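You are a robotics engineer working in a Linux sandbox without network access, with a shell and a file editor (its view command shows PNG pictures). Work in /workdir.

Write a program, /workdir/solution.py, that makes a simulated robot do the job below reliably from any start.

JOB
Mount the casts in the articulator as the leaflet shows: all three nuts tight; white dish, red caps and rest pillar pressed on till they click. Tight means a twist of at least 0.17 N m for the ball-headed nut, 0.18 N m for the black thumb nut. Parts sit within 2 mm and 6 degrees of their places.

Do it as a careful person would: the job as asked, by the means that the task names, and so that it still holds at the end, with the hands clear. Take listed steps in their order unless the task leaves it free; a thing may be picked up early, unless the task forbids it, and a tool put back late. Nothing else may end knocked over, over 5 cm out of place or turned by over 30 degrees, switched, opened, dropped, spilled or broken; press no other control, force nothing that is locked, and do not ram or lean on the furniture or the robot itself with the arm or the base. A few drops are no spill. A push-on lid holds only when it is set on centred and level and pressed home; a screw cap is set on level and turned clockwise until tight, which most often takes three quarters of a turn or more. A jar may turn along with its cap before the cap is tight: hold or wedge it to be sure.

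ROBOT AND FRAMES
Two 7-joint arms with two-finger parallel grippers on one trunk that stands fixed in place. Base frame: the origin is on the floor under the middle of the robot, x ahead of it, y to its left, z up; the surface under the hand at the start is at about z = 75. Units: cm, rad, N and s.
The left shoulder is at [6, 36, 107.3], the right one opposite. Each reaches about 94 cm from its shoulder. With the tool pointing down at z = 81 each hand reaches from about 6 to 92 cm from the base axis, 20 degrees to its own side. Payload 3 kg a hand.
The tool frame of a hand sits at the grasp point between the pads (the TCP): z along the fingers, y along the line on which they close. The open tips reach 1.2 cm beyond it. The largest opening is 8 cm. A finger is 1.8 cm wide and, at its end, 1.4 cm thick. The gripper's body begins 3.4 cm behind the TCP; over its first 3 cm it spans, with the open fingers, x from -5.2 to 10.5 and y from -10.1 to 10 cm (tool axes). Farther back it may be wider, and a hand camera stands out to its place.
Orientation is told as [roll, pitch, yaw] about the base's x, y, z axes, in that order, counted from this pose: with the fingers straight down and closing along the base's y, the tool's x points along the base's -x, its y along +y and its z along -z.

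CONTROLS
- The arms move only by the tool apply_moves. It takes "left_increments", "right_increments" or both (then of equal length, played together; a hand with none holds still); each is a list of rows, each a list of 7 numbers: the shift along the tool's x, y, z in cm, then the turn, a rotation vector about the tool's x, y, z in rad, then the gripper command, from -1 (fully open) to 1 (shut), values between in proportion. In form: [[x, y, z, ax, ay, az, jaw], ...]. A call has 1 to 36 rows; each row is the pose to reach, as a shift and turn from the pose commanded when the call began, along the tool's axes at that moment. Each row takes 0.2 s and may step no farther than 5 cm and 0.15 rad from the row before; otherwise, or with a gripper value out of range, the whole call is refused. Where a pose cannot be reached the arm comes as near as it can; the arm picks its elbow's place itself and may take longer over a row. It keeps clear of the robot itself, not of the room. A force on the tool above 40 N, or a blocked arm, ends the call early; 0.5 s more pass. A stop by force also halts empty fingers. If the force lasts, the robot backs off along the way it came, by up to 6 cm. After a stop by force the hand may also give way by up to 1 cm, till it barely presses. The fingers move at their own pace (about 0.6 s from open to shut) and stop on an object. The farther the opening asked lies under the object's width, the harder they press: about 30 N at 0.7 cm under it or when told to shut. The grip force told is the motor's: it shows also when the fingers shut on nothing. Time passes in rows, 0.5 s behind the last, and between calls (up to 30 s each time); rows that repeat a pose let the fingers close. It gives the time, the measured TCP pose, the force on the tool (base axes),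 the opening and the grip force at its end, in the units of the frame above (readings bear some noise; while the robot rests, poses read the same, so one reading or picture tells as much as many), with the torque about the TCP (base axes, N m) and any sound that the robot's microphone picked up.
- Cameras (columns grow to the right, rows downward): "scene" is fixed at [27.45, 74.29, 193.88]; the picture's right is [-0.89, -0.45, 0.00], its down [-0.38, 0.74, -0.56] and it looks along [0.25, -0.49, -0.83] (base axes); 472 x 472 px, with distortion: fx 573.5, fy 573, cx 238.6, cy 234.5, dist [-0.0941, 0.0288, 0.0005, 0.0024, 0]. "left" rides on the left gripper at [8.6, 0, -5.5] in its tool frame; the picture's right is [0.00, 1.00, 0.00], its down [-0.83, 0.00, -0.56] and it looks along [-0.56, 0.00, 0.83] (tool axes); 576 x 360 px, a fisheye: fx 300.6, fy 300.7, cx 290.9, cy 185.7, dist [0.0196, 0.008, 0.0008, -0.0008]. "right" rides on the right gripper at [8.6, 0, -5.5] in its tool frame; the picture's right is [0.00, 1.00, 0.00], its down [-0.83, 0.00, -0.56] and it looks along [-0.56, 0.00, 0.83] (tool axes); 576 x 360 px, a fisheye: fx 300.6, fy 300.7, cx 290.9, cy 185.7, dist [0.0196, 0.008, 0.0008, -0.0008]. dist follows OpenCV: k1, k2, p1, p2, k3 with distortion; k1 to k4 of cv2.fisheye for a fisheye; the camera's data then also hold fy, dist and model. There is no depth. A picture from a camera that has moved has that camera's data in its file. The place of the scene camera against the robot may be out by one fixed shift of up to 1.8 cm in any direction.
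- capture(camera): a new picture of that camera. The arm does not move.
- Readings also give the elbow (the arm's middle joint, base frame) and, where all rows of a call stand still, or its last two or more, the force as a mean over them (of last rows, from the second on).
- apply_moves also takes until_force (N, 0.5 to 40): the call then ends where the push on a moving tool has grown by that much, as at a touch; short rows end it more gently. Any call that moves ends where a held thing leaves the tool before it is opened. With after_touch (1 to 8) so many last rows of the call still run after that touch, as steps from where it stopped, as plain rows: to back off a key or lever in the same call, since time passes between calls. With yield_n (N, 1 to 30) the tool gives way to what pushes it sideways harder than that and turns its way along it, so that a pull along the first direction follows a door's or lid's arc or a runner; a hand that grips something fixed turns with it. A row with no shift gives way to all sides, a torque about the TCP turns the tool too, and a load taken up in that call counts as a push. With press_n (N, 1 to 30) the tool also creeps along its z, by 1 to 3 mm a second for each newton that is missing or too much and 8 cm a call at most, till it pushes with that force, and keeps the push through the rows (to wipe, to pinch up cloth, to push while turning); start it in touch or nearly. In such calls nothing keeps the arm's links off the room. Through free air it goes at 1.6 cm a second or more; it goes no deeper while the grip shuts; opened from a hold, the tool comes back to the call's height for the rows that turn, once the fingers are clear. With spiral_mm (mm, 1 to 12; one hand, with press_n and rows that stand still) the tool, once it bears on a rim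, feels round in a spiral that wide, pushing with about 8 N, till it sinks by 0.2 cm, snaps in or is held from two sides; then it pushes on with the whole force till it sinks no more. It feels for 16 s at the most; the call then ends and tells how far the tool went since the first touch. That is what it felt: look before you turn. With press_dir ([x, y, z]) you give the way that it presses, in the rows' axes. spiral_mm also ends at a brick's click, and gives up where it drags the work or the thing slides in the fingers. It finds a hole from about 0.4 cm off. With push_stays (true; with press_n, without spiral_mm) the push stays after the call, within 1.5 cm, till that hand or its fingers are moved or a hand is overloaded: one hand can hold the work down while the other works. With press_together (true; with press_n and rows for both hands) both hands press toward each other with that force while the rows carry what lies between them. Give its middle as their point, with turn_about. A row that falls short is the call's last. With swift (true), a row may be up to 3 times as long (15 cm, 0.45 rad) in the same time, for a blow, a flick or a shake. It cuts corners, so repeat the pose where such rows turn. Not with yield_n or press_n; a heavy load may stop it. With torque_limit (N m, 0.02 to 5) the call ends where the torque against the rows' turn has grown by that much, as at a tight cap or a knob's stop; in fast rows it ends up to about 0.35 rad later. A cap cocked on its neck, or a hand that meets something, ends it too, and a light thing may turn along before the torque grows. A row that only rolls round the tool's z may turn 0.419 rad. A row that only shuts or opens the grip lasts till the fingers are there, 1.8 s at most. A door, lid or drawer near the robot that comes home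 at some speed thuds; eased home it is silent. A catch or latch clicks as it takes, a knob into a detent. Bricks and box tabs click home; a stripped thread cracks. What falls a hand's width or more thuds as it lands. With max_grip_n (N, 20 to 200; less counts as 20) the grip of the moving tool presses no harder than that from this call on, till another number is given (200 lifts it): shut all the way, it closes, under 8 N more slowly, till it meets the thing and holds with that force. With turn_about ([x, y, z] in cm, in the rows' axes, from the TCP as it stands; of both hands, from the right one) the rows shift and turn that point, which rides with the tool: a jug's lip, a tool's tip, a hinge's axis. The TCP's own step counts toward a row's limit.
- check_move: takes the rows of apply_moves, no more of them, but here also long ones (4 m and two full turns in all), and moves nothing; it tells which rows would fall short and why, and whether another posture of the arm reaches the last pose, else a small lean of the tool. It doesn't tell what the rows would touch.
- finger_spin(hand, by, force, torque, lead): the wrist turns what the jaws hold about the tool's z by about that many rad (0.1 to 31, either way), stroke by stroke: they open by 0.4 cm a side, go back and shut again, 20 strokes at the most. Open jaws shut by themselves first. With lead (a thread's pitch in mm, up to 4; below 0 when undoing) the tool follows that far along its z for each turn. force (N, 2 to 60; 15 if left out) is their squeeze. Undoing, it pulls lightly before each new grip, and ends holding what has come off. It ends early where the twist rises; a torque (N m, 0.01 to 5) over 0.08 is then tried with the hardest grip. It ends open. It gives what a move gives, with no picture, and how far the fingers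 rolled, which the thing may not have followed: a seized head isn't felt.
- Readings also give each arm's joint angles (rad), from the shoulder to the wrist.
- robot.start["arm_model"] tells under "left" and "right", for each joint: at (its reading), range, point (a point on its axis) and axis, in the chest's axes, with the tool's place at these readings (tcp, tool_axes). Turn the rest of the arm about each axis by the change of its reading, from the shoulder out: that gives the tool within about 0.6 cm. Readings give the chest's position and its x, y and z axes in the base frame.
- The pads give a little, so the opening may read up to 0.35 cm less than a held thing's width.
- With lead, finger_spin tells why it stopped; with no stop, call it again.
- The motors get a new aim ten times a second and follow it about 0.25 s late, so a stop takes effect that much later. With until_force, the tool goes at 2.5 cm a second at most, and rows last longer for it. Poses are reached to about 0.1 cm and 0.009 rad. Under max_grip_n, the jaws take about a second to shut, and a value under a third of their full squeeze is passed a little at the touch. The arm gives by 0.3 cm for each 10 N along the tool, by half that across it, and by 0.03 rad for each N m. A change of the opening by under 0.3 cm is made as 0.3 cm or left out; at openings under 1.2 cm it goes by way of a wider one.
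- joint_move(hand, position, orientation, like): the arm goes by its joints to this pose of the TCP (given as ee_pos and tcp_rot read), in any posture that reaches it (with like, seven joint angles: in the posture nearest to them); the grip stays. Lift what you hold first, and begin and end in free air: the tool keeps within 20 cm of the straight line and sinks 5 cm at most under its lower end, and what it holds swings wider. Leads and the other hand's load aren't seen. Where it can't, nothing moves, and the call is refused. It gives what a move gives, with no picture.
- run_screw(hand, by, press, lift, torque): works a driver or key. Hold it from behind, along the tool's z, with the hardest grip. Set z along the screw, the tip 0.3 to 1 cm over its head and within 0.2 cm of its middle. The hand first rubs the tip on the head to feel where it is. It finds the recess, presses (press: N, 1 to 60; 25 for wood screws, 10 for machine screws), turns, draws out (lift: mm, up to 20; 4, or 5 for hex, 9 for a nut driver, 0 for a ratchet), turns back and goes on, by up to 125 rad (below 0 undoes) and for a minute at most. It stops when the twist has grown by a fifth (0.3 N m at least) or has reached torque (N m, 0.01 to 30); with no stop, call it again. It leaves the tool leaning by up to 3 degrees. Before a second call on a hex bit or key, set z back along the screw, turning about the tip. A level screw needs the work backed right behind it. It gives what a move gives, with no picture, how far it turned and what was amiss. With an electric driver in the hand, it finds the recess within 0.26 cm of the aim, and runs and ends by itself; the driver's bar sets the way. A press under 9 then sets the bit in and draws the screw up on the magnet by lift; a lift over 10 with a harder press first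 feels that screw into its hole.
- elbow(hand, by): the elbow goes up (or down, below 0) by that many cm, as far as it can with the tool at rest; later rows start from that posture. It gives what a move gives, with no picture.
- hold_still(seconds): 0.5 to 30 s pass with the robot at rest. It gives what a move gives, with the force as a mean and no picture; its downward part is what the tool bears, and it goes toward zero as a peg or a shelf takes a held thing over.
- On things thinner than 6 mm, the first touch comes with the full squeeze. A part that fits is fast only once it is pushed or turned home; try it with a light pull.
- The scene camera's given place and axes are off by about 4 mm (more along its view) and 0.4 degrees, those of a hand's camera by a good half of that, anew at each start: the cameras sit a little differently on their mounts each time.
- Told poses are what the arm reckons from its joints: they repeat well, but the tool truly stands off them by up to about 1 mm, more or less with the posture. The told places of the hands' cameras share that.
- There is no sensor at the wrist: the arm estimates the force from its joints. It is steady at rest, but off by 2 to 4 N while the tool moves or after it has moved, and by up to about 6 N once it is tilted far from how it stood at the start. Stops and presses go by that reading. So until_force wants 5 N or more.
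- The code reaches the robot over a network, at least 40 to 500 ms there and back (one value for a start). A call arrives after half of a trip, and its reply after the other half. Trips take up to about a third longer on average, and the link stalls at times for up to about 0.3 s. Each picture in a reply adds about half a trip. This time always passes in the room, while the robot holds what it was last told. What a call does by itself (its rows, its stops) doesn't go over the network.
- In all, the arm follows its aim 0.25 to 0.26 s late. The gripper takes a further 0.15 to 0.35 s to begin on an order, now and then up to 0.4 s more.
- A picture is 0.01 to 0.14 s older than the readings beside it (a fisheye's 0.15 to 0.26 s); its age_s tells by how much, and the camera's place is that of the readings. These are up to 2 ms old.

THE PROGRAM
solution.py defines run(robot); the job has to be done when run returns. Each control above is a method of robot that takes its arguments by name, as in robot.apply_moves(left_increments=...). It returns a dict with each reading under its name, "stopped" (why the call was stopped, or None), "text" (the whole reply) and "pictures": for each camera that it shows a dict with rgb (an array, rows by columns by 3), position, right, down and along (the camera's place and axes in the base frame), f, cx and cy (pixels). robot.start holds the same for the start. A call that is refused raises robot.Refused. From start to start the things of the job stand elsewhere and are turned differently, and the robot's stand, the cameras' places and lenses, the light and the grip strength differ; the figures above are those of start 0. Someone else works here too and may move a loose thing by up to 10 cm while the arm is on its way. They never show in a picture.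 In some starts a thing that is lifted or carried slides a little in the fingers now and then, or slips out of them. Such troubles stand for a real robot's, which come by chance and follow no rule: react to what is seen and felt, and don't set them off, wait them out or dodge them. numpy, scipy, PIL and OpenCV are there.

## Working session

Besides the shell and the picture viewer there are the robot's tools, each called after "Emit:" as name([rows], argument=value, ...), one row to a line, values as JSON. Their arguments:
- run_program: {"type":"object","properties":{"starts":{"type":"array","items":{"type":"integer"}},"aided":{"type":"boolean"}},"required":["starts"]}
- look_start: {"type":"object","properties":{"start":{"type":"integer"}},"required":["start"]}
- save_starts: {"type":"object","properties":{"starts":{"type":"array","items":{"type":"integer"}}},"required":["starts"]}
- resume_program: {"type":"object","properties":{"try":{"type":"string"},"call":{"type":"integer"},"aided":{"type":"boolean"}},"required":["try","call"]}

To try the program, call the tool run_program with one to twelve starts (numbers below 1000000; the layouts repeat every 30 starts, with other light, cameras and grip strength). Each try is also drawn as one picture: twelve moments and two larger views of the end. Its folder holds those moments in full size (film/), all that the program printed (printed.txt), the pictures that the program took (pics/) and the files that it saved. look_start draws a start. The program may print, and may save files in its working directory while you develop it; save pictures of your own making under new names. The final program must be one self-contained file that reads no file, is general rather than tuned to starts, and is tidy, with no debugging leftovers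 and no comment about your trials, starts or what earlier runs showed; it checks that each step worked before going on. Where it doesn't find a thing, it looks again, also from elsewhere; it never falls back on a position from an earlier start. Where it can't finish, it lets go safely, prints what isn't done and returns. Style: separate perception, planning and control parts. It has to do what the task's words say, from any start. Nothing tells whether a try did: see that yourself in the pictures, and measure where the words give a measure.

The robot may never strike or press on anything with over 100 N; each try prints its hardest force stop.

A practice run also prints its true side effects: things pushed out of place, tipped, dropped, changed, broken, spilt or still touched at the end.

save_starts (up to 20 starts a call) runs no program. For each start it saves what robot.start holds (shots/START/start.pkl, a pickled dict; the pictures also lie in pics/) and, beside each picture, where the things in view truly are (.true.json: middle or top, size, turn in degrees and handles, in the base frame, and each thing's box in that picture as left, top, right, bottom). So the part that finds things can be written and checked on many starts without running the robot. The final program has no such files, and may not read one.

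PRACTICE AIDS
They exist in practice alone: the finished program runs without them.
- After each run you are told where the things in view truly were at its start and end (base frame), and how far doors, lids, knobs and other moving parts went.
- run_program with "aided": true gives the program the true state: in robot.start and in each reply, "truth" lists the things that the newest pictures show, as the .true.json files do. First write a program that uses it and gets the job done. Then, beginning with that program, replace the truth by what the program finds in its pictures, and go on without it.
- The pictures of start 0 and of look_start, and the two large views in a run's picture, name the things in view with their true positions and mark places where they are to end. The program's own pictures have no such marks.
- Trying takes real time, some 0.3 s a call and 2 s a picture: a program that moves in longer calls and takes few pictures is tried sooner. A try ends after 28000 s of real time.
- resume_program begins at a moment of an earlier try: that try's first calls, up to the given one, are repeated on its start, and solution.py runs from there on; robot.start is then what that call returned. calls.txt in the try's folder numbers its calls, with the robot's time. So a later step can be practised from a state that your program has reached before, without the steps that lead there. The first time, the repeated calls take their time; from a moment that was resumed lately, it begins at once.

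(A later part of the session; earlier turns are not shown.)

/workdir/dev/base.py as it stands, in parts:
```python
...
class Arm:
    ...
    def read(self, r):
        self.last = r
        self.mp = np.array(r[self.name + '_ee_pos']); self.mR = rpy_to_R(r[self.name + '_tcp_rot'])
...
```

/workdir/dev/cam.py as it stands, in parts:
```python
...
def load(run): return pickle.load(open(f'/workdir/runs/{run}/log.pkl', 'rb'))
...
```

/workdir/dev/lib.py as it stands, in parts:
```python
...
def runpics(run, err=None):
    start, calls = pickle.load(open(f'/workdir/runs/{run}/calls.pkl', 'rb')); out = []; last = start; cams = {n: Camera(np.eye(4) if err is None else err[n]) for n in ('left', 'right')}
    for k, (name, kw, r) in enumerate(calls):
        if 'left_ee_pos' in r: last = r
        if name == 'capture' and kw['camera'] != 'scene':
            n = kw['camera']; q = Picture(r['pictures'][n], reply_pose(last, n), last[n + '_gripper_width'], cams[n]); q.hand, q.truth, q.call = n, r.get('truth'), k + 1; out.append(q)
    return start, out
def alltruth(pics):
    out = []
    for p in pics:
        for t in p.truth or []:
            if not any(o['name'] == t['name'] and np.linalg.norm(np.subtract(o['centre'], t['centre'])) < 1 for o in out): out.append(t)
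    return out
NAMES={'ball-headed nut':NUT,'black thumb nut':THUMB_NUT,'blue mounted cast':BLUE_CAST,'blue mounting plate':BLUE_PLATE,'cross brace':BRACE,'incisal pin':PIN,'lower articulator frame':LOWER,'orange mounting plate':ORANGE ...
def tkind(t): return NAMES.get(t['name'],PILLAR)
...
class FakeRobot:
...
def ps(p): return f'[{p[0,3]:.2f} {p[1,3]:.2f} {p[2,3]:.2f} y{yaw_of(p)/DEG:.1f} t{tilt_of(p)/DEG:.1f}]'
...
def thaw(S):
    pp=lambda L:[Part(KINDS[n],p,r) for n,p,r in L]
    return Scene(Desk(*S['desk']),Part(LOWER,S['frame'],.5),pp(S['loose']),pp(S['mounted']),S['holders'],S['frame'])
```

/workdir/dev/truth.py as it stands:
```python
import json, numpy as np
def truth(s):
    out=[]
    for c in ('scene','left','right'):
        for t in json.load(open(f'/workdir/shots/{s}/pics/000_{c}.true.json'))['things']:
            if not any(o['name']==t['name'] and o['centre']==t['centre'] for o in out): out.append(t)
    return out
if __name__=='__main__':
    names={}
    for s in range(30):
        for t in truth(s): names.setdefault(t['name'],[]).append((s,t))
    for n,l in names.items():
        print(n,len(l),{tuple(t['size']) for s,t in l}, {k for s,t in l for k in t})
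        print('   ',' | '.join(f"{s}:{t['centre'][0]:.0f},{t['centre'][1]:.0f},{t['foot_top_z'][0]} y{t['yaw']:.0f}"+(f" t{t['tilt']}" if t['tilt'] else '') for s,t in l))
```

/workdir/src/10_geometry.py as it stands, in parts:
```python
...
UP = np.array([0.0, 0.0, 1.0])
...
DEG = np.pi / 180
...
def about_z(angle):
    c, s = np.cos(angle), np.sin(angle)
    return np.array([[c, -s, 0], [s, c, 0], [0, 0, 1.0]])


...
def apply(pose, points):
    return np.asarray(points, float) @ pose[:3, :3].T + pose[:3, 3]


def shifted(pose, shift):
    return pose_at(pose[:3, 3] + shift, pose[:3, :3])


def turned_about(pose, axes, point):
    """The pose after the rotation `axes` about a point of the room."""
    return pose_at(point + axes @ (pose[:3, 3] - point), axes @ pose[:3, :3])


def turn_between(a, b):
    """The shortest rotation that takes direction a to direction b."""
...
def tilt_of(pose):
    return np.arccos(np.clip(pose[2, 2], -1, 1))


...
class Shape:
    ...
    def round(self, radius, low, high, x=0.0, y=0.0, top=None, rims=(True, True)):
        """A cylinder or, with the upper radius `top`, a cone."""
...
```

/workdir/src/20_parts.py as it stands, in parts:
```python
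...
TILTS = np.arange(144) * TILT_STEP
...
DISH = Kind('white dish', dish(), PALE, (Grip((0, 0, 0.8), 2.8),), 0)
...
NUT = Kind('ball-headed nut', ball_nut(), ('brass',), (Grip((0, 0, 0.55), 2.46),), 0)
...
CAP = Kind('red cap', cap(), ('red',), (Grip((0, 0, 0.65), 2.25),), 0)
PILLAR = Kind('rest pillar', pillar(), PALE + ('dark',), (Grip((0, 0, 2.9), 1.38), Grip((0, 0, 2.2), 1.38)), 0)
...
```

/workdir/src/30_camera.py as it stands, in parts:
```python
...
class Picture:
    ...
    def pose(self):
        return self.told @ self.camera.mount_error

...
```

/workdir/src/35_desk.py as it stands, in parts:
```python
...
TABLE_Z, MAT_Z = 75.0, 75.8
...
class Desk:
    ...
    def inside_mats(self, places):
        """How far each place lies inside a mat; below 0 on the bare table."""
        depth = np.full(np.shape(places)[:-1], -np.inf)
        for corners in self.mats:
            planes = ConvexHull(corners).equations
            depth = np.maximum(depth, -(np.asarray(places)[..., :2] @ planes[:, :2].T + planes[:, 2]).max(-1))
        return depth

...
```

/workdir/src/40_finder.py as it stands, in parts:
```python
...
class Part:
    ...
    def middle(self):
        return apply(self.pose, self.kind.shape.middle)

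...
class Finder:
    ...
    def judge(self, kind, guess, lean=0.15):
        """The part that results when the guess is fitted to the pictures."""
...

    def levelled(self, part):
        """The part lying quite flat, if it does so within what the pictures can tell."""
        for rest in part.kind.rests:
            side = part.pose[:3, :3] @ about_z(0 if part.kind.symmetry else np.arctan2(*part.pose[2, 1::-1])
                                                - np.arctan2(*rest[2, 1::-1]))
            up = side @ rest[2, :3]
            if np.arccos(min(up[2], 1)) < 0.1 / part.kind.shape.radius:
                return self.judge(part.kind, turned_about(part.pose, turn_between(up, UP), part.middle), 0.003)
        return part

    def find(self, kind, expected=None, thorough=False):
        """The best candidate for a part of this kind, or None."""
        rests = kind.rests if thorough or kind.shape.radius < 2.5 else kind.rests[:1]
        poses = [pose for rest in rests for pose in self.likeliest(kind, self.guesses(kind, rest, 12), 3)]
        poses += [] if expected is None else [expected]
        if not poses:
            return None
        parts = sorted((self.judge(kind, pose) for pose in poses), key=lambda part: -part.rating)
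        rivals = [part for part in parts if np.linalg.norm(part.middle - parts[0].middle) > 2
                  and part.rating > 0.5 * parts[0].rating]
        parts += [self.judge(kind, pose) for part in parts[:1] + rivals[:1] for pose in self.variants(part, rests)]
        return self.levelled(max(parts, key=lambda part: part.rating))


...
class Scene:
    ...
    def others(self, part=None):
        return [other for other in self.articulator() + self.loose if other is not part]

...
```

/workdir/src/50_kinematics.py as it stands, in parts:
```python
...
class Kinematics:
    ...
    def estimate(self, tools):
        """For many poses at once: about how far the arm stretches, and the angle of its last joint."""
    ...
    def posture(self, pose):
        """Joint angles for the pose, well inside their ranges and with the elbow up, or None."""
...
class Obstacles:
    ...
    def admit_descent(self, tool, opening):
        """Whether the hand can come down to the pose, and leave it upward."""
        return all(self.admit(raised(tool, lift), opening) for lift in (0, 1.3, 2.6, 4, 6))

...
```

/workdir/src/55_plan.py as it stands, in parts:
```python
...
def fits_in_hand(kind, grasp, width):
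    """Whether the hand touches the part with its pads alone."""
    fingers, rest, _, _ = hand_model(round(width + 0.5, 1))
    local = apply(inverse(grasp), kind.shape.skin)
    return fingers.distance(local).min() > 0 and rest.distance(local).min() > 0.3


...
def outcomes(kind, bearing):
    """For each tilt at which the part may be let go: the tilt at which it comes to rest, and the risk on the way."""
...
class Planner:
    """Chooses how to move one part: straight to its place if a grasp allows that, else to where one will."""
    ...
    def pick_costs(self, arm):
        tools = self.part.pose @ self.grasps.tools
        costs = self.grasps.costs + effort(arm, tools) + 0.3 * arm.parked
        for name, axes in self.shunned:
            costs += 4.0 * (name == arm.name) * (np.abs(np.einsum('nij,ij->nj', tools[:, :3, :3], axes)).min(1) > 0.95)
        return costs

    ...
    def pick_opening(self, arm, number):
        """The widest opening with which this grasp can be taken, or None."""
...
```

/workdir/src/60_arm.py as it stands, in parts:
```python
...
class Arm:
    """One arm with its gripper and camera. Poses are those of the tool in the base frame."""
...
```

```bash
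cd /workdir; cat dev/recorder.py dev/hooks.py dev/lib.py dev/t8.py
```

```text
import pickle, time
_log = open('log.txt', 'a')
_t0 = time.time()
def log(*a):
    print(f'[{Recorder.count} {time.time() - _t0:.0f}s]', *[np.round(x, 2).tolist() if isinstance(x, (np.ndarray, np.floating)) else round(x, 2) if isinstance(x, float) else x for x in a], file=_log, flush=True)

class Recorder:
    """Development only: keeps every call and reply."""
    count = 0
    def __init__(self, robot, start=None):
        self._robot, self.start, self.Refused, self.calls, self.now = robot, start or robot.start, robot.Refused, [], 0
        self._file = open('calls.pks', 'wb'); pickle.dump(self.start, self._file)
    def __getattr__(self, name):
        if name.startswith('__'): raise AttributeError(name)
        def call(**kw):
            r = getattr(self._robot, name)(**kw)
            Recorder.count += 1; self.now = r.get('t', self.now)
            self.calls = self.calls[-30:] + [(name, kw, r)]
            pickle.dump((Recorder.count, name, kw, r), self._file); self._file.flush()
            return r
        return call

# ---- development hooks: logging and checkpoints
import os, functools
KINDS = {k.name: k for k in [LOWER] + [s.kind for s in LEAFLET]}
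TRUE = {'ball-headed nut':NUT,'black thumb nut':THUMB_NUT,'blue mounted cast':BLUE_CAST,'blue mounting plate':BLUE_PLATE,'cross brace':BRACE,'incisal pin':PIN,'lower articulator frame':LOWER,'orange mounting plate':ORANGE_PLATE,'red joint cap':CAP,'red wax bite':WAX,'square post':POST,'upper articulator frame':UPPER,'white incisal dish':DISH,'yellow mounted cast':YELLOW_CAST}
JOB = None
def ps(p): return f'[{p[0,3]:.2f} {p[1,3]:.2f} {p[2,3]:.2f} y{yaw_of(p)/DEG:.1f} t{tilt_of(p)/DEG:.1f}]'
def dp(a, b): return f'{np.round(a[:3,3]-b[:3,3],2).tolist()} {np.round(turn_of(a[:3,:3]@b[:3,:3].T)/DEG,1).tolist()}'
def after(owner, name):
    def deco(note):
        old = owner[name] if isinstance(owner, dict) else getattr(owner, name)
        @functools.wraps(old)
        def new(*a, **k):
            t = time.time(); r = old(*a, **k); note(r, time.time() - t, *a, **k); return r
        owner.__setitem__(name, new) if isinstance(owner, dict) else setattr(owner, name, new)
    return deco
def truth_near(kind, point, r=3):
    for _, _, reply in JOB.arms[0].robot.calls[::-1]:
        if reply.get('truth'):
            return [(t['centre'], t['yaw'], t['tilt']) for t in reply['truth'] if TRUE.get(t['name'], PILLAR) is kind and np.linalg.norm(np.subtract(t['centre'], point)) < r]
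    return ''
def held():
    h = JOB.handler
    return ps(inverse(h.scene.frame.pose) @ h.load.pose) if h and h.load else ''
G = globals()
@after(G, 'find_scene')
def _(r, t, pictures): log('scene', f'{t:.0f}s', r and (round(r.desk.front), round(r.desk.right)), r and ' | '.join(f'{p.kind.name[:8]} {p.rating:.2f} {p.middle[0]:.0f},{p.middle[1]:.0f}' + (f' t{tilt_of(p.pose)/DEG:.0f}' if tilt_of(p.pose) > .1 else '') for p in r.others()))
@after(G, 'choose_site')
def _(r, t, arms, scene): log('site', f'{t:.0f}s', ps(scene.frame.pose), '->', ps(r))
@after(G, 'part_in_the_way')
def _(r, t, arms, scene): log('in the way', f'{t:.0f}s', r and r.kind.name)
@after(Finder, 'find')
def _(r, t, self, kind, expected=None, thorough=False):
    if JOB and JOB.scene: log('  find', kind.name, f'{t:.1f}s', r and f'{r.rating:.2f} {ps(r.pose)} mid {r.middle.round(2).tolist()}', r and expected is not None and np.linalg.norm(r.middle - apply(expected, kind.shape.middle)), r and truth_near(kind, r.middle))
def _plan(r, t, self, *a, **k):
    if r is None: return log('  plan none', f'{t:.1f}s')
    a, b = self.part.pose @ r.grasp, r.target @ r.grasp
    log('  plan', f'{t:.1f}s', r.arm.name, 'direct' if r.settled is None else f'stop {ps(r.target)}->{ps(r.settled)}', 'open', float(r.opening), 'at', r.grasp[:3, 3], 'lean', np.arccos(-a[2, 2]) / DEG, np.arccos(-b[2, 2]) / DEG, 'yaw', yaw_of(a[:3, :3] @ DOWN.T) / DEG, yaw_of(b[:3, :3] @ DOWN.T) / DEG)
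after(Planner, 'direct')(_plan); after(Planner, 'stopover')(_plan)
@after(Lookout, 'recheck')
def _(r, t, self, arm, part, pictures): log('  recheck', part.rating, part.middle, ps(part.pose))
@after(Handler, 'pick')
def _(r, t, self, part, move, pictures): log('  picked', move.arm.opening, move.arm._reading('finger_force'), 'hold-plan', dp(self.load.hold, inverse(move.grasp)))
@after(G, 'fit_held')
def _(r, t, kind, hold, picture):
    new = inverse(picture.tool) @ r.pose; m = pose_at(kind.shape.middle); log('  held', f'{r.score:.2f} g{r.growth*100:.1f}', dp(new @ m, hold @ m), truth_near(kind, (r.pose @ m)[:3, 3]), (r.pose @ m)[:3, 3])
@after(G, 'fit_articulator')
def _(r, t, scene, pictures, guess):
    if guess is scene.frame.pose: log('  frame', f'{r.score:.2f} seen {r.seen:.2f}', dp(r.pose, guess), ps(r.pose))
@after(G, 'fit_seat')
def _(r, t, scene, seat, pictures): log('  seat', f'{r.score:.2f} n{r.count}', ps(inverse(scene.frame.pose) @ r.pose))
@after(G, 'fit_mounted')
def _(r, t, scene, kind, place, pictures):
    tr = truth_near(kind, apply(scene.frame.pose @ r.pose, kind.shape.middle)); log('  mounted', f'{r.score:.2f} n{r.count} g{r.growth*100:.1f}', ps(r.pose), 'meant', ps(place), [(apply(inverse(scene.frame.pose), c).round(2).tolist(), y, ti) for c, y, ti in tr])
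@after(Arm, 'hover')
def _(r, t, self, goal): log('  hover', dp(self.pose, goal), self.force)
@after(Arm, 'lower')
def _(r, t, self, goal, **k): log('  lower', r, dp(self.pose, goal), held(), self.force)
@after(Arm, 'press')
def _(r, t, self, force, poses=None, **k): log('  press', force, list(k), r, held(), f'{self.pose[2,3]:.2f}', self.force, self._reading('moment'), [l for l in self.reply['text'].split('\n') if not l.startswith(('left', 'right', 'chest', 't:', 'truth', 'stopped'))])
@after(Arm, 'call')
def _(r, t, self, control, **k):
    if control != 'apply_moves': log('  ' + control, r['stopped'], r.get('fingers rolled'), ps(inverse(JOB.scene.frame.pose) @ self.pose @ pose_at([0, 0, 0], DOWN)) if JOB.scene else '', self.opening, self.force)
    elif r['stopped'] and not {'until_force', 'press_n'} & set(k): log('  STOP', r['stopped'], ps(self.pose))
    if r.get('heard'): log('  HEARD', r['heard'])
@after(Lookout, 'calibrate')
def _(r, t, self, arm): log('calibrated', arm.name, arm.camera.mount_error[:3, 3], turn_of(arm.camera.mount_error) / DEG)
_free = Job.free_hands
def free_hands(self):
    e = __import__('sys').exc_info()[1]; log('!! SETBACK' if e else 'end', repr(e)); _free(self)
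Job.free_hands = free_hands
def freeze(job):
    pp = lambda L: [(p.kind.name, p.pose, p.rating) for p in L]; s = job.scene; d = s.desk
    return dict(start={**job.arms[0].robot.start}, cams=[(a.camera.mount_error, a.camera.table_tone, a.jaw, a.parked) for a in job.arms], desk=(d.front, d.right, d.left, d.mats, d.leaflet, d.rough), frame=s.frame.pose, loose=pp(s.loose), mounted=pp(s.mounted), holders=s.holders, count=Recorder.count)
def thaw(S):
    pp = lambda L: [Part(KINDS[n], p, r) for n, p, r in L]
    return Scene(Desk(*S['desk']), Part(LOWER, S['frame'], .5), pp(S['loose']), pp(S['mounted']), S['holders'], S['frame'])
OPT = dict(l.split(None, 1) for l in open('/workdir/dev/options.txt').read().splitlines() if l.strip())
def work(self):
    global JOB; JOB = self
    if 'resume' in OPT:
        S = RESUMED; Recorder.count = S['count']; self.scene = self.lookout.scene = thaw(S); self.handler = Handler(self.lookout)
        for a, c in zip(self.arms, S['cams']): a.call('hold_still', seconds=.5); a.camera.mount_error, a.camera.table_tone, a.jaw, a.parked = c
    else:
        self.persist(self.start); self.persist(self.set_up)
    exec(OPT.get('exec', ''), globals())
    while len(self.scene.mounted) < int(OPT.get('stop', 17)):
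        n = len(self.scene.mounted); pickle.dump(freeze(self), open(f'state{n}.pkl', 'wb')); log(f'== {n}', LEAFLET[n].kind.name, 't', self.arms[0].robot.now)
        if str(n) in OPT.get('skip', '').split(): self.scene.mounted.append(Part(LEAFLET[n].kind, pose_at(LEAFLET[n].place))); continue
        self.persist(self.mount, LEAFLET[n])
    pickle.dump(freeze(self), open(f'state{len(self.scene.mounted)}.pkl', 'wb')); log('== finished', 't', self.arms[0].robot.now)
Job.work = work
_run = run
def run(robot):
    global RESUMED
    RESUMED = pickle.load(open(OPT['resume'], 'rb')) if 'resume' in OPT else None
    _run(Recorder(robot, RESUMED and RESUMED['start']))
"""loads the source parts into one namespace for offline work"""
import glob, pickle, sys
for _f in sorted(glob.glob('/workdir/src/*.py')): exec(compile(open(_f).read(), _f, 'exec'), globals())
def gam(im, g=0.7): return np.clip(255 * (np.clip(im, 0, 255) / 255.) ** g, 0, 255).astype(np.uint8)
def oldpics(run, err=None):
    out = []; cams = {n: Camera(np.eye(4) if err is None else err[n]) for n in ('left', 'right')}
    for p in pickle.load(open(f'/workdir/runs/{run}/log.pkl', 'rb')):
        q = Picture(p, pose_at(p['tcp'], p['R']), p['width'], cams[p['hand']]); q.tag, q.hand, q.truth = p['tag'], p['hand'], p['truth']; out.append(q)
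    return out
def overlay(pic, items, n=400, half=None, blockers=(), centre=None, mask=False):
    """crop around the first item with the models' edge points; items: [(shape, pose)]"""
    if centre is None: centre = apply(items[0][1], items[0][0].middle)
    half = half or items[0][0].radius * 1.15
    c = pic.project(centre); h = half * 300 / np.linalg.norm(centre - pic.eye); s = n / (2 * h)
    M = np.array([[s, 0, n / 2 - s * c[0]], [0, s, n / 2 - s * c[1]]])
    src = pic.rgb * (0.7 + 0.3 * pic.clear[..., None]) if mask else pic.rgb
    im = np.ascontiguousarray(gam(cv2.warpAffine(src, M, (n, n), flags=cv2.INTER_CUBIC))[..., ::-1])
    for k, (shape, pose) in enumerate(items):
        e = EdgeSearch(shape, pose, pic, 3, list(blockers) + items[:k] + items[k + 1:])
        if not e.count: continue
        q = e.match(pose, 1.8)[2]
        for uv, w in zip(e.pixels * s + M[:, 2], q):
            cv2.circle(im, tuple(int(v) for v in np.round(uv * 8)), 9, (0, 255, 0) if w > 0.35 else (255, 0, 255), -1, cv2.LINE_AA, 3)
    return np.ascontiguousarray(im[::-1, ::-1])
def label(im, text): cv2.putText(im, str(text), (3, 14), 0, .45, (0, 0, 0), 3); cv2.putText(im, str(text), (3, 14), 0, .45, (0, 255, 255), 1); return im
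def sheet(ims, cols, path='/workdir/view/a.png'):
    ims = list(ims)
    while len(ims) % cols: ims.append(np.zeros_like(ims[0]))
    cv2.imwrite(path, np.vstack([np.hstack(ims[i:i + cols]) for i in range(0, len(ims), cols)]))
def plane_view(pic, pose, z, half, res, step=1):
    import cam
    n = int(2 * half / res); X, Y = np.meshgrid((np.arange(n) + .5) * res - half, half - (np.arange(n) + .5) * res)
    im = pic.sample(pic.rgb, pic.project(apply(pose, np.stack([X, Y, 0 * X + z], -1))))
    return cam.grid(np.ascontiguousarray(gam(im)[..., ::-1]), -half, -half, res, step, True)
def side_view(pic, pose, half, res, zc):
    import cam
    d = apply(inverse(pose), pic.eye); ex = unit(np.cross(UP, d * [1, 1, 0]))
    n = int(2 * half / res); X, Y = np.meshgrid((np.arange(n) + .5) * res - half, zc + half - (np.arange(n) + .5) * res)
    im = pic.sample(pic.rgb, pic.project(apply(pose, X[..., None] * ex + Y[..., None] * UP)))
    return cam.grid(np.ascontiguousarray(gam(im)[..., ::-1]), -half, -zc - half, res, .5, True)
def refine_dims(build, dims, sets, free=None, rounds=7, verbose=True, sig=0.15):
    """sets: list of dict(pose, pics, prior[, blockers]); refines dims and poses together"""
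    free = list(dims) if free is None else free; d0 = dict(dims); dims = dict(dims); anchors = [s['pose'].copy() for s in sets]
    for it in range(rounds):
        spread = [4, 3, 2, 1.5, 1.2, 1, 1, 1, 1, 1][it]; shape = build(**dims); alts = [build(**{**dims, k: dims[k] + 1e-4}) for k in free]
        n = len(free); N = np.zeros((n + 6 * len(sets),) * 2); b = np.zeros(len(N)); N[:n, :n] = np.eye(n) / sig ** 2; b[:n] = -np.array([dims[k] - d0[k] for k in free]) / sig ** 2; sc = []
        for j, s in enumerate(sets):
            pose = s['pose']; pivot = apply(pose, shape.middle); sl = slice(n + 6 * j, n + 6 * j + 6); N[sl, sl] += s['prior']
            b[sl] -= s['prior'] @ np.concatenate([pose[:3, 3] - anchors[j][:3, 3], turn_of(pose[:3, :3] @ anchors[j][:3, :3].T)])
            for pic in s['pics']:
                e = EdgeSearch(shape, pose, pic, 6, s.get('blockers', ()), limit=5000)
                if not e.count: continue
                P, miss, q = e.match(pose, spread); eye = apply(inverse(pose), pic.eye); J = np.zeros((e.count, len(N))); base = shape.edges_from(eye)[0]
                for k, a in enumerate(alts):
                    pts = a.edges_from(eye)[0]
                    if len(pts) == len(base): J[:, k] = (((pts - base)[e.index] / 1e-4) @ pose[:3, :3].T * e.gradient).sum(1)
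                J[:, sl] = np.hstack([e.gradient, np.cross(P - pivot, e.gradient)]); W = J * (q / (0.6 * spread) ** 2)[:, None]; N += W.T @ J; b += W.T @ miss; sc.append(q.mean())
        x = np.linalg.solve(N, b)
        for k, v in zip(free, x): dims[k] += v
        for j, s in enumerate(sets):
            st = x[n + 6 * j:n + 6 * j + 6]; s['pose'] = shifted(turned_about(s['pose'], turn(st[3:]), apply(s['pose'], shape.middle)), st[:3])
    if verbose: print(build.__name__, {k: round(float(v), 3) for k, v in dims.items()}, np.round(np.mean(sc), 2))
    return dims
def reply_pose(r, n): return pose_at(r[n + '_ee_pos'], Rotation.from_euler('xyz', r[n + '_tcp_rot']).as_matrix() @ DOWN)
def runpics(run, err=None):
    start, calls = pickle.load(open(f'/workdir/runs/{run}/calls.pkl', 'rb')); out = []; last = start; cams = {n: Camera(np.eye(4) if err is None else err[n]) for n in ('left', 'right')}
    for k, (name, kw, r) in enumerate(calls):
        if 'left_ee_pos' in r: last = r
        if name == 'capture' and kw['camera'] != 'scene':
            n = kw['camera']; q = Picture(r['pictures'][n], reply_pose(last, n), last[n + '_gripper_width'], cams[n]); q.hand, q.truth, q.call = n, r.get('truth'), k + 1; out.append(q)
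    return start, out
def alltruth(pics):
    out = []
    for p in pics:
        for t in p.truth or []:
            if not any(o['name'] == t['name'] and np.linalg.norm(np.subtract(o['centre'], t['centre'])) < 1 for o in out): out.append(t)
    return out
NAMES={'ball-headed nut':NUT,'black thumb nut':THUMB_NUT,'blue mounted cast':BLUE_CAST,'blue mounting plate':BLUE_PLATE,'cross brace':BRACE,'incisal pin':PIN,'lower articulator frame':LOWER,'orange mounting plate':ORANGE_PLATE,'red joint cap':CAP,'red wax bite':WAX,'square post':POST,'upper articulator frame':UPPER,'white incisal dish':DISH,'yellow mounted cast':YELLOW_CAST}
def tkind(t): return NAMES.get(t['name'],PILLAR)
def tpose(t):
    k=tkind(t); R=about_z(t['yaw']*DEG); m=k.shape.middle*[0,1,0] if k is not WAX else np.zeros(3)
    return pose_at(np.array([*t['centre'][:2],t['foot_top_z'][0]])-R@m,R)
def shotpics(s):
    import truth
    st=pickle.load(open(f'/workdir/shots/{s}/start.pkl','rb')); out=[]
    for n in('left','right'):
        p=Picture(st['pictures'][n],reply_pose(st,n),8.0,Camera()); p.hand=n; out.append(p)
    return st,out,truth.truth(s)
def showcalls(run,a,b):
    st,calls=pickle.load(open(f'/workdir/runs/{run}/calls.pkl','rb'))
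    for k in range(a-1,min(b,len(calls))):
        name,kw,r=calls[k]
        if name=='capture': print(k+1,'capture',kw['camera']); continue
        n='left' if 'left_increments' in kw or kw.get('hand')=='left' else 'right'; rows=kw.get(n+'_increments')
        print(k+1,n[0],len(rows) if rows else name,np.round(rows[-1],2).tolist() if rows else '',{a:(np.round(b,2).tolist() if not isinstance(b,str) else b) for a,b in kw.items() if 'incr' not in a},'->',r[n+'_ee_pos'],r[n+'_tcp_rot'],r[n+'_force'],r[n+'_gripper_width'],(r['stopped'] or '')[:60])
def loadcalls(run):
    f=open(f'/workdir/runs/{run}/calls.pks','rb'); start=pickle.load(f); calls=[]
    try:
        while True: calls.append(pickle.load(f))
    except Exception: pass
    return start,calls
class FakeRobot:
    def __init__(s,start): s.start=start
def ps(p): return f'[{p[0,3]:.2f} {p[1,3]:.2f} {p[2,3]:.2f} y{yaw_of(p)/DEG:.1f} t{tilt_of(p)/DEG:.1f}]'
KINDS={k.name:k for k in [LOWER]+[s.kind for s in LEAFLET]}
def freeze_scene(s):
    pp=lambda L:[(p.kind.name,p.pose,p.rating) for p in L]; d=s.desk
    return dict(desk=(d.front,d.right,d.left,d.mats,d.leaflet,d.rough),frame=s.frame.pose,loose=pp(s.loose),mounted=pp(s.mounted),holders=s.holders)
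def thaw(S):
    pp=lambda L:[Part(KINDS[n],p,r) for n,p,r in L]
    return Scene(Desk(*S['desk']),Part(LOWER,S['frame'],.5),pp(S['loose']),pp(S['mounted']),S['holders'],S['frame'])
from lib import *
import time,os
for run in sys.argv[1:]:
    st,P=runpics(run); P=P[:8]; f=f'/tmp/scene_{run}.pkl'
    if not os.path.exists(f):
        for n in('left','right'):
            Q=[p for p in P if p.hand==n]; learn_table_tone(Q); calibrate_on_fingers(Q[0])
        pickle.dump(freeze_scene(find_scene(P)),open(f,'wb'))
    scene=thaw(pickle.load(open(f,'rb'))); arms=[Arm(FakeRobot(st),n) for n in('left','right')]
    for p in scene.loose:
        if p.kind is DISH and tilt_of(p.pose)>3: p.pose=pose_at(p.middle-[0,0,.7])
    t0=time.time(); scene.site=choose_site(arms,scene); print(run,'site',ps(scene.frame.pose),ps(scene.site),'%.1f'%(time.time()-t0)); out=[]
    def show(part,m):
        global t0
        if not m: out.append(part.kind.name+' NONE')
        else:
            a,b=part.pose@m.grasp,m.target@m.grasp
            out.append(f"{part.kind.name[:6]} {m.arm.name[0]} {np.arccos(-a[2,2])/DEG:.0f}/{np.arccos(-b[2,2])/DEG:.0f}"+('' if m.settled is None else f' STOP t{tilt_of(part.pose)/DEG:.0f}>{tilt_of(m.target)/DEG:.0f}>{tilt_of(m.settled)/DEG:.0f}@{m.target[0,3]:.0f},{m.target[1,3]:.0f}')+(f' {time.time()-t0:.0f}s' if time.time()-t0>2 else ''))
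        t0=time.time()
    while (part:=part_in_the_way(arms,scene)):
        m=Planner(arms,scene,part).stopover(); show(part,m)
        if not m: break
        part.pose=steadied(part.kind,m.settled)
    if scene.site is not scene.frame.pose: show(scene.frame,Planner(arms,scene,scene.frame).direct(scene.site)); scene.frame.pose=scene.site
    for step in LEAFLET:
        part=[p for p in scene.loose if p.kind is step.kind][0]
        for _ in range(4):
            m=Planner(arms,scene,part).toward(scene.frame.pose@scene.place_of(step),step.twist>0); show(part,m)
            if m and len(viewpoints(m.arm,scene,part,part.pose@m.grasp))<2: out.append('NOVIEW')
            if not m or m.settled is None: break
            part.pose=steadied(part.kind,m.settled)
        scene.loose.remove(part); scene.mounted.append(Part(step.kind,pose_at(step.place)))
    print('   ',' | '.join(out))
```

```bash
cd /workdir; python3 - <<'E'
import re
p='src/40_finder.py'; s=open(p).read()
old=s[s.index("    def levelled(self, part):"):s.index("    def find(self, kind, expected=None")]
new='''    def levelled(self, part):
        """The part lying quite flat, if it does so within what the pictures can tell, and not sunk into the desk."""
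        for rest in part.kind.rests:
            side = part.pose[:3, :3] @ about_z(0 if part.kind.symmetry else np.arctan2(*part.pose[2, 1::-1])
                                                - np.arctan2(*rest[2, 1::-1]))
            up = side @ rest[2, :3]
            if np.arccos(min(up[2], 1)) < 0.1 / part.kind.shape.radius:
                part = self.judge(part.kind, turned_about(part.pose, turn_between(up, UP), part.middle), 0.003)
                break
        corners = apply(part.pose, part.kind.shape.corners)
        sunk = np.max(np.where(self.desk.inside_mats(corners) > 0.8, MAT_Z, TABLE_Z) - corners[:, 2])
        return Part(part.kind, shifted(part.pose, max(sunk, 0) * UP), part.rating)

'''
open(p,'w').write(s.replace(old,new))
E
rm -f /tmp/scene_*.pkl; cd dev; time (python3 t8.py 008_start30 008_start31 008_start32 > /tmp/a.txt 2>&1 & python3 t8.py 008_start33 008_start34 008_start35 >/tmp/b.txt 2>&1; wait); cat /tmp/a.txt /tmp/b.txt
```

```text
008_start30 site [72.81 3.63 75.08 y-85.2 t0.0] [62.05 1.00 75.00 y-85.2 t0.0] 0.2
    wax bi r 3/0 STOP t3>0>0@75,-26 | lower  l 7/8 | white  r 0/0 | post l 6/8 | post l 7/8 | brace l 8/8 | ball-h r 0/0 | ball-h r 0/0 | blue p l 15/15 | yellow l 9/8 | wax bi r 0/0 | blue c l 7/8 | orange l 0/0 | upper  r 7/0 | pin r 7/8 | thumb  r 0/0 | red cap NONE | red ca r 35/22 STOP t173>120>125@75,-25 | red cap NONE | rest p r 37/52
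008_start31 site [52.33 -11.91 75.08 y-81.4 t0.1] [52.33 -11.91 75.08 y-81.4 t0.1] 0.1
    white  l 4/0 | post l 0/0 | post r 0/0 | brace l 1/0 | ball-h l 0/0 | ball-h r 0/0 | blue p l 15/15 | yellow r 8/7 | wax bi l 2/0 | blue c r 0/0 | orange l 0/0 | upper  r 4/0 | pin r 0/0 | thumb  r 0/0 | red ca r 7/8 | red ca r 15/15 | rest pillar NONE
008_start32 site [67.86 7.63 75.00 y-78.5 t0.0] [59.85 4.00 75.00 y-78.5 t0.0] 0.1
    rest pillar NONE | lower  l 0/0 | white  l 0/0 | post l 0/0 | post l 0/0 | brace l 3/0 | ball-h r 4/0 | ball-h r 6/0 | blue p l 15/15 | yellow l 10/8 | wax bi l 0/0 | blue c l 24/23 | orange r 0/0 | upper  r 6/0 | pin r 0/0 | thumb  l 0/0 | red ca r 6/0 | red ca r 0/0 | rest pillar NONE
008_start33 site [64.73 8.51 75.21 y-80.0 t0.0] [61.85 2.00 75.00 y-80.0 t0.0] 0.3
    rest p r 41/38 STOP t86>8>0@51,-14 3s | lower  l 0/0 | white  r 0/0 | post l 0/0 | post l 0/0 | brace l 14/8 | ball-h r 0/0 | ball-h r 0/0 | blue p l 30/23 STOP t0>8>0@76,52 | blue p l 15/15 | yellow l 9/8 | wax bi r 3/0 | blue c l 0/0 | orange r 3/0 | upper  r 1/0 | pin r 0/0 | thumb  r 0/0 | red ca l 0/0 | red ca l 15/15 | rest p r 0/0
008_start34 site [77.46 7.59 75.01 y-91.7 t0.1] [61.05 9.00 75.00 y-90.0 t0.0] 0.2
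    orange l 3/0 STOP t3>0>0@60,37 | rest pillar NONE | lower  l 15/15 | white  l 0/0 | post l 7/8 | post l 7/8 | brace l 2/0 | ball-h r 0/0 | ball-h r 0/0 | blue p l 15/15 | yellow l 6/8 | wax bi l 3/0 | blue c l 32/22 STOP t2>8>0@64,58 | blue c l 0/0 | orange l 0/0 | upper  r 6/0 | pin r 7/8 | thumb  r 26/0 | red ca l 5/0 | red ca r 5/0 | rest pillar NONE
008_start35 site [56.24 1.13 75.09 y-103.3 t0.0] [56.24 1.13 75.09 y-103.3 t0.0] 0.1
    white  r 12/7 | post l 2/0 | post l 0/0 | brace l 3/0 | ball-h r 0/0 | ball-h r 0/0 | blue p l 15/15 | yellow l 8/7 | wax bi r 4/0 | blue c r 0/0 | orange l 0/0 | upper  r 6/0 | pin r 0/0 | thumb  r 0/0 | red ca r 0/0 | red ca r 0/0 | rest p r 30/52 STOP t90>8>0@46,-30 | rest p r 0/0
real	1m0.273s
user	1m58.651s
sys	0m0.897s
```

```bash
cd /workdir/dev; cat > t9.py <<'E'
from lib import *
for run,kind in (('008_start31',PILLAR),('008_start32',PILLAR),('008_start34',PILLAR),('008_start30',CAP)):
    st,P=runpics(run); scene=thaw(pickle.load(open(f'/tmp/scene_{run}.pkl','rb'))); arms=[Arm(FakeRobot(st),n) for n in('left','right')]
    for part in [p for p in scene.loose if p.kind is kind]:
        print(run,ps(part.pose),part.middle.round(1),part.pose[:3,2].round(2),'in mat',scene.desk.inside_mats(part.middle).round(1),'wall',scene.desk.right, [(t['centre'],t['tilt']) for t in alltruth(P) if tkind(t) is kind])
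        print([(o.kind.name,(o.middle-part.middle).round(1).tolist()) for o in scene.others(part) if np.linalg.norm(o.middle-part.middle)<13])
        pl=Planner(arms,scene,part)
        for arm in arms:
            c=pl.pick_costs(arm); ok={}
            for n in np.argsort(c)[:np.isfinite(c).sum()]:
                key=round(pl.grasps.pitches[n]/DEG)
                if key not in ok and pl.pick_opening(arm,n): ok[key]=round(c[n],1)
            print('  ',arm.name,np.isfinite(c).sum(),sorted(ok.items()))
print([round(tilt_of(r)/DEG) for r in CAP.rests],[round(tilt_of(r)/DEG) for r in PILLAR.rests],[round(tilt_of(r)/DEG) for r in NUT.rests],[round(tilt_of(r)/DEG) for r in DISH.rests])
for k in (CAP,PILLAR,NUT,DISH):
    r,risk=outcomes(k,0.0); print(k.name,[(round(TILTS[i]/DEG),round(r[i]/DEG),round(risk[i],1)) for i in range(0,73,3)])
E
python3 t9.py
```

```text
008_start31 [27.64 -33.42 75.74 y-37.8 t86.9] [ 26.4 -35.   75.8] [-0.61 -0.79  0.05] in mat -2.8 wall -74.80000000000007 []
[('red cap', [4.6, 4.1, 1.0])]
   left 0 []
   right 69 []
008_start32 [58.35 -3.17 75.70 y-83.3 t90.0] [56.4 -3.4 75.7] [-0.99 -0.12  0.  ] in mat -3.8 wall -54.70000000000026 []
[('upper frame', [5.9, -9.6, 2.0]), ('ball-headed nut', [-9.7, -4.2, 1.6]), ('white dish', [-10.2, 5.0, 0.0])]
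   left 530 [(-120, np.float64(4.9)), (-112, np.float64(3.7)), (-105, np.float64(1.3)), (-98, np.float64(0.9)), (-90, np.float64(0.9)), (-75, np.float64(1.3)), (-68, np.float64(3.7)), (-60, np.float64(4.4)), (-52, np.float64(5.2)), (75, np.float64(1.3)), (90, np.float64(0.9)), (98, np.float64(0.9)), (105, np.float64(1.3)), (112, np.float64(3.7)), (120, np.float64(4.9))]
   right 533 [(-120, np.float64(4.9)), (-112, np.float64(3.7)), (-105, np.float64(1.3)), (-98, np.float64(0.9)), (-90, np.float64(0.9)), (-75, np.float64(1.3)), (-68, np.float64(3.7)), (75, np.float64(1.3)), (90, np.float64(0.9)), (98, np.float64(0.9)), (105, np.float64(1.3)), (112, np.float64(3.7)), (120, np.float64(4.9))]
008_start34 [67.48 -1.18 76.06 y-100.4 t95.8] [65.6 -0.8 75.9] [-0.98  0.18 -0.1 ] in mat -6.0 wall -54.70000000000026 []
[('orange plate', [-2.3, 11.4, 0.7]), ('red cap', [6.4, -1.9, -0.1]), ('red cap', [-8.3, 1.6, -0.1])]
   left 577 [(-120, np.float64(4.6)), (-112, np.float64(1.7)), (-105, np.float64(0.9)), (-98, np.float64(0.6)), (-90, np.float64(0.9)), (-82, np.float64(1.1)), (-75, np.float64(1.6)), (-68, np.float64(4.2)), (68, np.float64(4.2)), (75, np.float64(1.6)), (82, np.float64(1.1)), (90, np.float64(0.9)), (98, np.float64(0.6)), (105, np.float64(0.9)), (112, np.float64(1.7)), (120, np.float64(4.6))]
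   right 608 [(-120, np.float64(2.7)), (-112, np.float64(1.3)), (-105, np.float64(0.9)), (-98, np.float64(0.6)), (-90, np.float64(0.9)), (-82, np.float64(1.1)), (-75, np.float64(1.6)), (-68, np.float64(4.2)), (68, np.float64(4.2)), (75, np.float64(1.6)), (82, np.float64(1.1)), (90, np.float64(0.9)), (98, np.float64(0.6)), (105, np.float64(0.9)), (112, np.float64(1.3)), (120, np.float64(2.7)), (128, np.float64(7.0))]
008_start30 [87.27 -30.15 75.91 y-145.5 t54.7] [ 86.9 -29.7  76.3] [-0.46  0.67  0.58] in mat -0.7 wall -54.70000000000026 [([87.3, -29.6, 76.1], 27)]
[('pin', [-4.7, -0.9, 6.0]), ('red cap', [3.4, 4.0, -0.5])]
   left 0 []
   right 344 []
008_start30 [90.39 -25.73 76.51 y-162.3 t173.3] [ 90.4 -25.7  75.8] [-0.04  0.11 -0.99] in mat -4.1 wall -54.70000000000026 [([87.3, -29.6, 76.1], 27)]
[('pin', [-8.1, -4.9, 6.5]), ('red cap', [-3.4, -4.0, 0.5])]
   left 0 []
   right 85 []
[0, 90, 180] [0, 90, 180] [0, 90, 115] [0, 90, 180]
red cap [(0, 0, np.float64(0.0)), (7, 0, np.float64(0.3)), (15, 0, np.float64(1.1)), (22, 0, np.float64(2.6)), (30, 0, np.float64(4.6)), (38, 0, np.float64(inf)), (45, 0, np.float64(inf)), (52, 0, np.float64(inf)), (60, 90, np.float64(inf)), (68, 90, np.float64(inf)), (75, 90, np.float64(1.1)), (82, 90, np.float64(0.3)), (90, 90, np.float64(0.0)), (98, 90, np.float64(0.3)), (105, 90, np.float64(inf)), (112, 125, np.float64(inf)), (120, 125, np.float64(0.1)), (128, 125, np.float64(inf)), (135, -180, np.float64(inf)), (142, -180, np.float64(inf)), (150, -180, np.float64(4.6)), (158, -180, np.float64(2.6)), (165, -180, np.float64(1.1)), (172, -180, np.float64(0.3)), (180, -180, np.float64(0.0))]
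rest pillar [(0, 0, np.float64(0.0)), (7, 0, np.float64(0.3)), (15, 0, np.float64(inf)), (22, 90, np.float64(inf)), (30, 90, np.float64(inf)), (38, 90, np.float64(inf)), (45, 90, np.float64(inf)), (52, 90, np.float64(7.2)), (60, 90, np.float64(4.6)), (68, 90, np.float64(2.6)), (75, 90, np.float64(1.1)), (82, 90, np.float64(0.3)), (90, 90, np.float64(0.0)), (98, 90, np.float64(0.3)), (105, 90, np.float64(1.1)), (112, 90, np.float64(2.6)), (120, 90, np.float64(4.6)), (128, 90, np.float64(7.2)), (135, 90, np.float64(inf)), (142, 90, np.float64(inf)), (150, 90, np.float64(inf)), (158, 90, np.float64(inf)), (165, 90, np.float64(inf)), (172, -180, np.float64(inf)), (180, -180, np.float64(0.0))]
ball-headed nut [(0, 0, np.float64(0.0)), (7, 0, np.float64(0.3)), (15, 0, np.float64(1.1)), (22, 0, np.float64(2.6)), (30, 0, np.float64(4.6)), (38, 0, np.float64(inf)), (45, 0, np.float64(inf)), (52, 0, np.float64(inf)), (60, 90, np.float64(inf)), (68, 90, np.float64(inf)), (75, 90, np.float64(1.1)), (82, 90, np.float64(0.3)), (90, 90, np.float64(0.0)), (98, 90, np.float64(inf)), (105, 115, np.float64(inf)), (112, 115, np.float64(0.0)), (120, 115, np.float64(0.1)), (128, 115, np.float64(0.8)), (135, 115, np.float64(2.0)), (142, 115, np.float64(3.9)), (150, 115, np.float64(6.3)), (158, 115, np.float64(inf)), (165, 115, np.float64(inf)), (172, 115, np.float64(inf)), (180, -180, np.float64(inf))]
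white dish [(0, 0, np.float64(0.0)), (7, 0, np.float64(0.3)), (15, 0, np.float64(1.1)), (22, 0, np.float64(2.6)), (30, 0, np.float64(4.6)), (38, 0, np.float64(7.2)), (45, 0, np.float64(inf)), (52, 0, np.float64(inf)), (60, 0, np.float64(inf)), (68, 90, np.float64(inf)), (75, 90, np.float64(1.1)), (82, 90, np.float64(0.3)), (90, 90, np.float64(0.0)), (98, 90, np.float64(0.3)), (105, 90, np.float64(1.1)), (112, 90, np.float64(inf)), (120, -180, np.float64(inf)), (128, -180, np.float64(inf)), (135, -180, np.float64(inf)), (142, -180, np.float64(7.2)), (150, -180, np.float64(4.6)), (158, -180, np.float64(2.6)), (165, -180, np.float64(1.1)), (172, -180, np.float64(0.3)), (180, -180, np.float64(0.0))]
```

```bash
cd /workdir/dev; cat > t9.py <<'E'
from lib import *
run,kind='008_start31',PILLAR
st,P=runpics(run); scene=thaw(pickle.load(open(f'/tmp/scene_{run}.pkl','rb'))); arms=[Arm(FakeRobot(st),n) for n in('left','right')]
part=[p for p in scene.loose if p.kind is kind][0]; pl=Planner(arms,scene,part); arm=arms[1]; c=pl.pick_costs(arm)
print(arm.kinematics.limits, scene.desk.front)
for n in np.argsort(c)[:np.isfinite(c).sum()][::4]:
    tool=part.pose@pl.grasps.tools[n]; j=arm.kinematics.posture(tool)
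    print(round(pl.grasps.pitches[n]/DEG),c[n].round(1),round(np.arccos(-tool[2,2])/DEG),np.round(arm.kinematics.estimate(tool),2),pl.obstacles.admit_descent(tool,2.1),fits_in_hand(kind,pl.grasps.tools[n],1.38),None if j is None else j.round(2))
import truth
for s in range(30):
    T=truth.truth(s); T=T if isinstance(T,list) else list(T.values())
    near=[(t['name'][:9],np.round(t['centre'][:2]).astype(int).tolist()) for t in T if min(np.hypot(t['centre'][0]-6,abs(t['centre'][1])-36) for _ in [0])<29 and t['name'] in NAMES]
    if near: print(s,near)
E
python3 t9.py
```

```text
[[-2.86234  2.86234]
 [-1.72788  1.72788]
 [-2.86234  2.86234]
 [ 0.10472  3.03687]
 [-2.86234  2.86234]
 [-0.57596  3.12414]
 [-3.64774  2.07694]] 24.15000000000002
128 3.8 41 [25.58 -0.5 ] False True [ 0.28  0.24 -0.02  2.87 -0.63  0.73 -0.03]
120 4.3 33 [22.95 -0.53] False True [ 0.2   0.17 -0.02  2.95 -0.71  0.59 -0.03]
128 5.0 41 [25.3  -0.51] False True [ 0.27  0.23 -0.02  2.88 -0.64  0.73 -0.03]
120 5.6 33 [23.23 -0.52] False True [ 0.21  0.18 -0.02  2.94 -0.69  0.6  -0.03]
128 6.4 41 [25.76 -0.5 ] False True [ 0.29  0.22 -0.02  2.87 -0.6   0.75 -0.05]
120 6.6 36 [26.   -0.75] False True [ 0.15  0.21 -0.01  2.88 -0.36  0.67 -0.49]
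112 6.9 30 [23.83 -0.79] False True [ 0.08  0.16 -0.01  2.95 -0.31  0.54 -0.57]
120 7.1 36 [26.56 -0.73] False True [ 0.17  0.22 -0.01  2.87 -0.34  0.68 -0.49]
128 7.8 43 [28.85 -0.71] False True [ 0.23  0.28 -0.01  2.79 -0.36  0.81 -0.43]
120 8.2 36 [26.29 -0.74] False True [ 0.16  0.22 -0.01  2.87 -0.35  0.68 -0.49]
128 8.4 43 [23.97 -0.27] False True [ 0.37  0.24 -0.03  2.9  -0.86  0.75  0.37]
128 8.6 43 [24.57 -0.26] False True [ 0.39  0.25 -0.03  2.88 -0.83  0.76  0.36]
135 8.9 50 [31.29 -0.7 ] False True [ 0.29  0.35 -0.02  2.72 -0.37  0.94 -0.39]
120 9.2 36 [26.2  -0.74] False True [ 0.16  0.2  -0.01  2.88 -0.35  0.69 -0.49]
135 9.5 50 [26.62 -0.27] False True [ 0.43  0.31 -0.03  2.83 -0.74  0.87  0.33]
128 9.9 43 [28.54 -0.72] False True [ 0.22  0.26 -0.01  2.8  -0.37  0.82 -0.43]
135 10.6 50 [26.49 -0.27] False True [ 0.43  0.29 -0.03  2.83 -0.73  0.88  0.32]
135 11.0 50 [27.11 -0.26] False True [ 0.45  0.3  -0.03  2.82 -0.71  0.89  0.31]
5 [('blue moun', [35, 36]), ('white inc', [33, -26])]
16 [('red wax b', [34, 39]), ('red joint', [27, -32])]
23 [('orange mo', [34, 36]), ('ball-head', [30, -36]), ('black thu', [27, -22])]
24 [('ball-head', [32, -33])]
```

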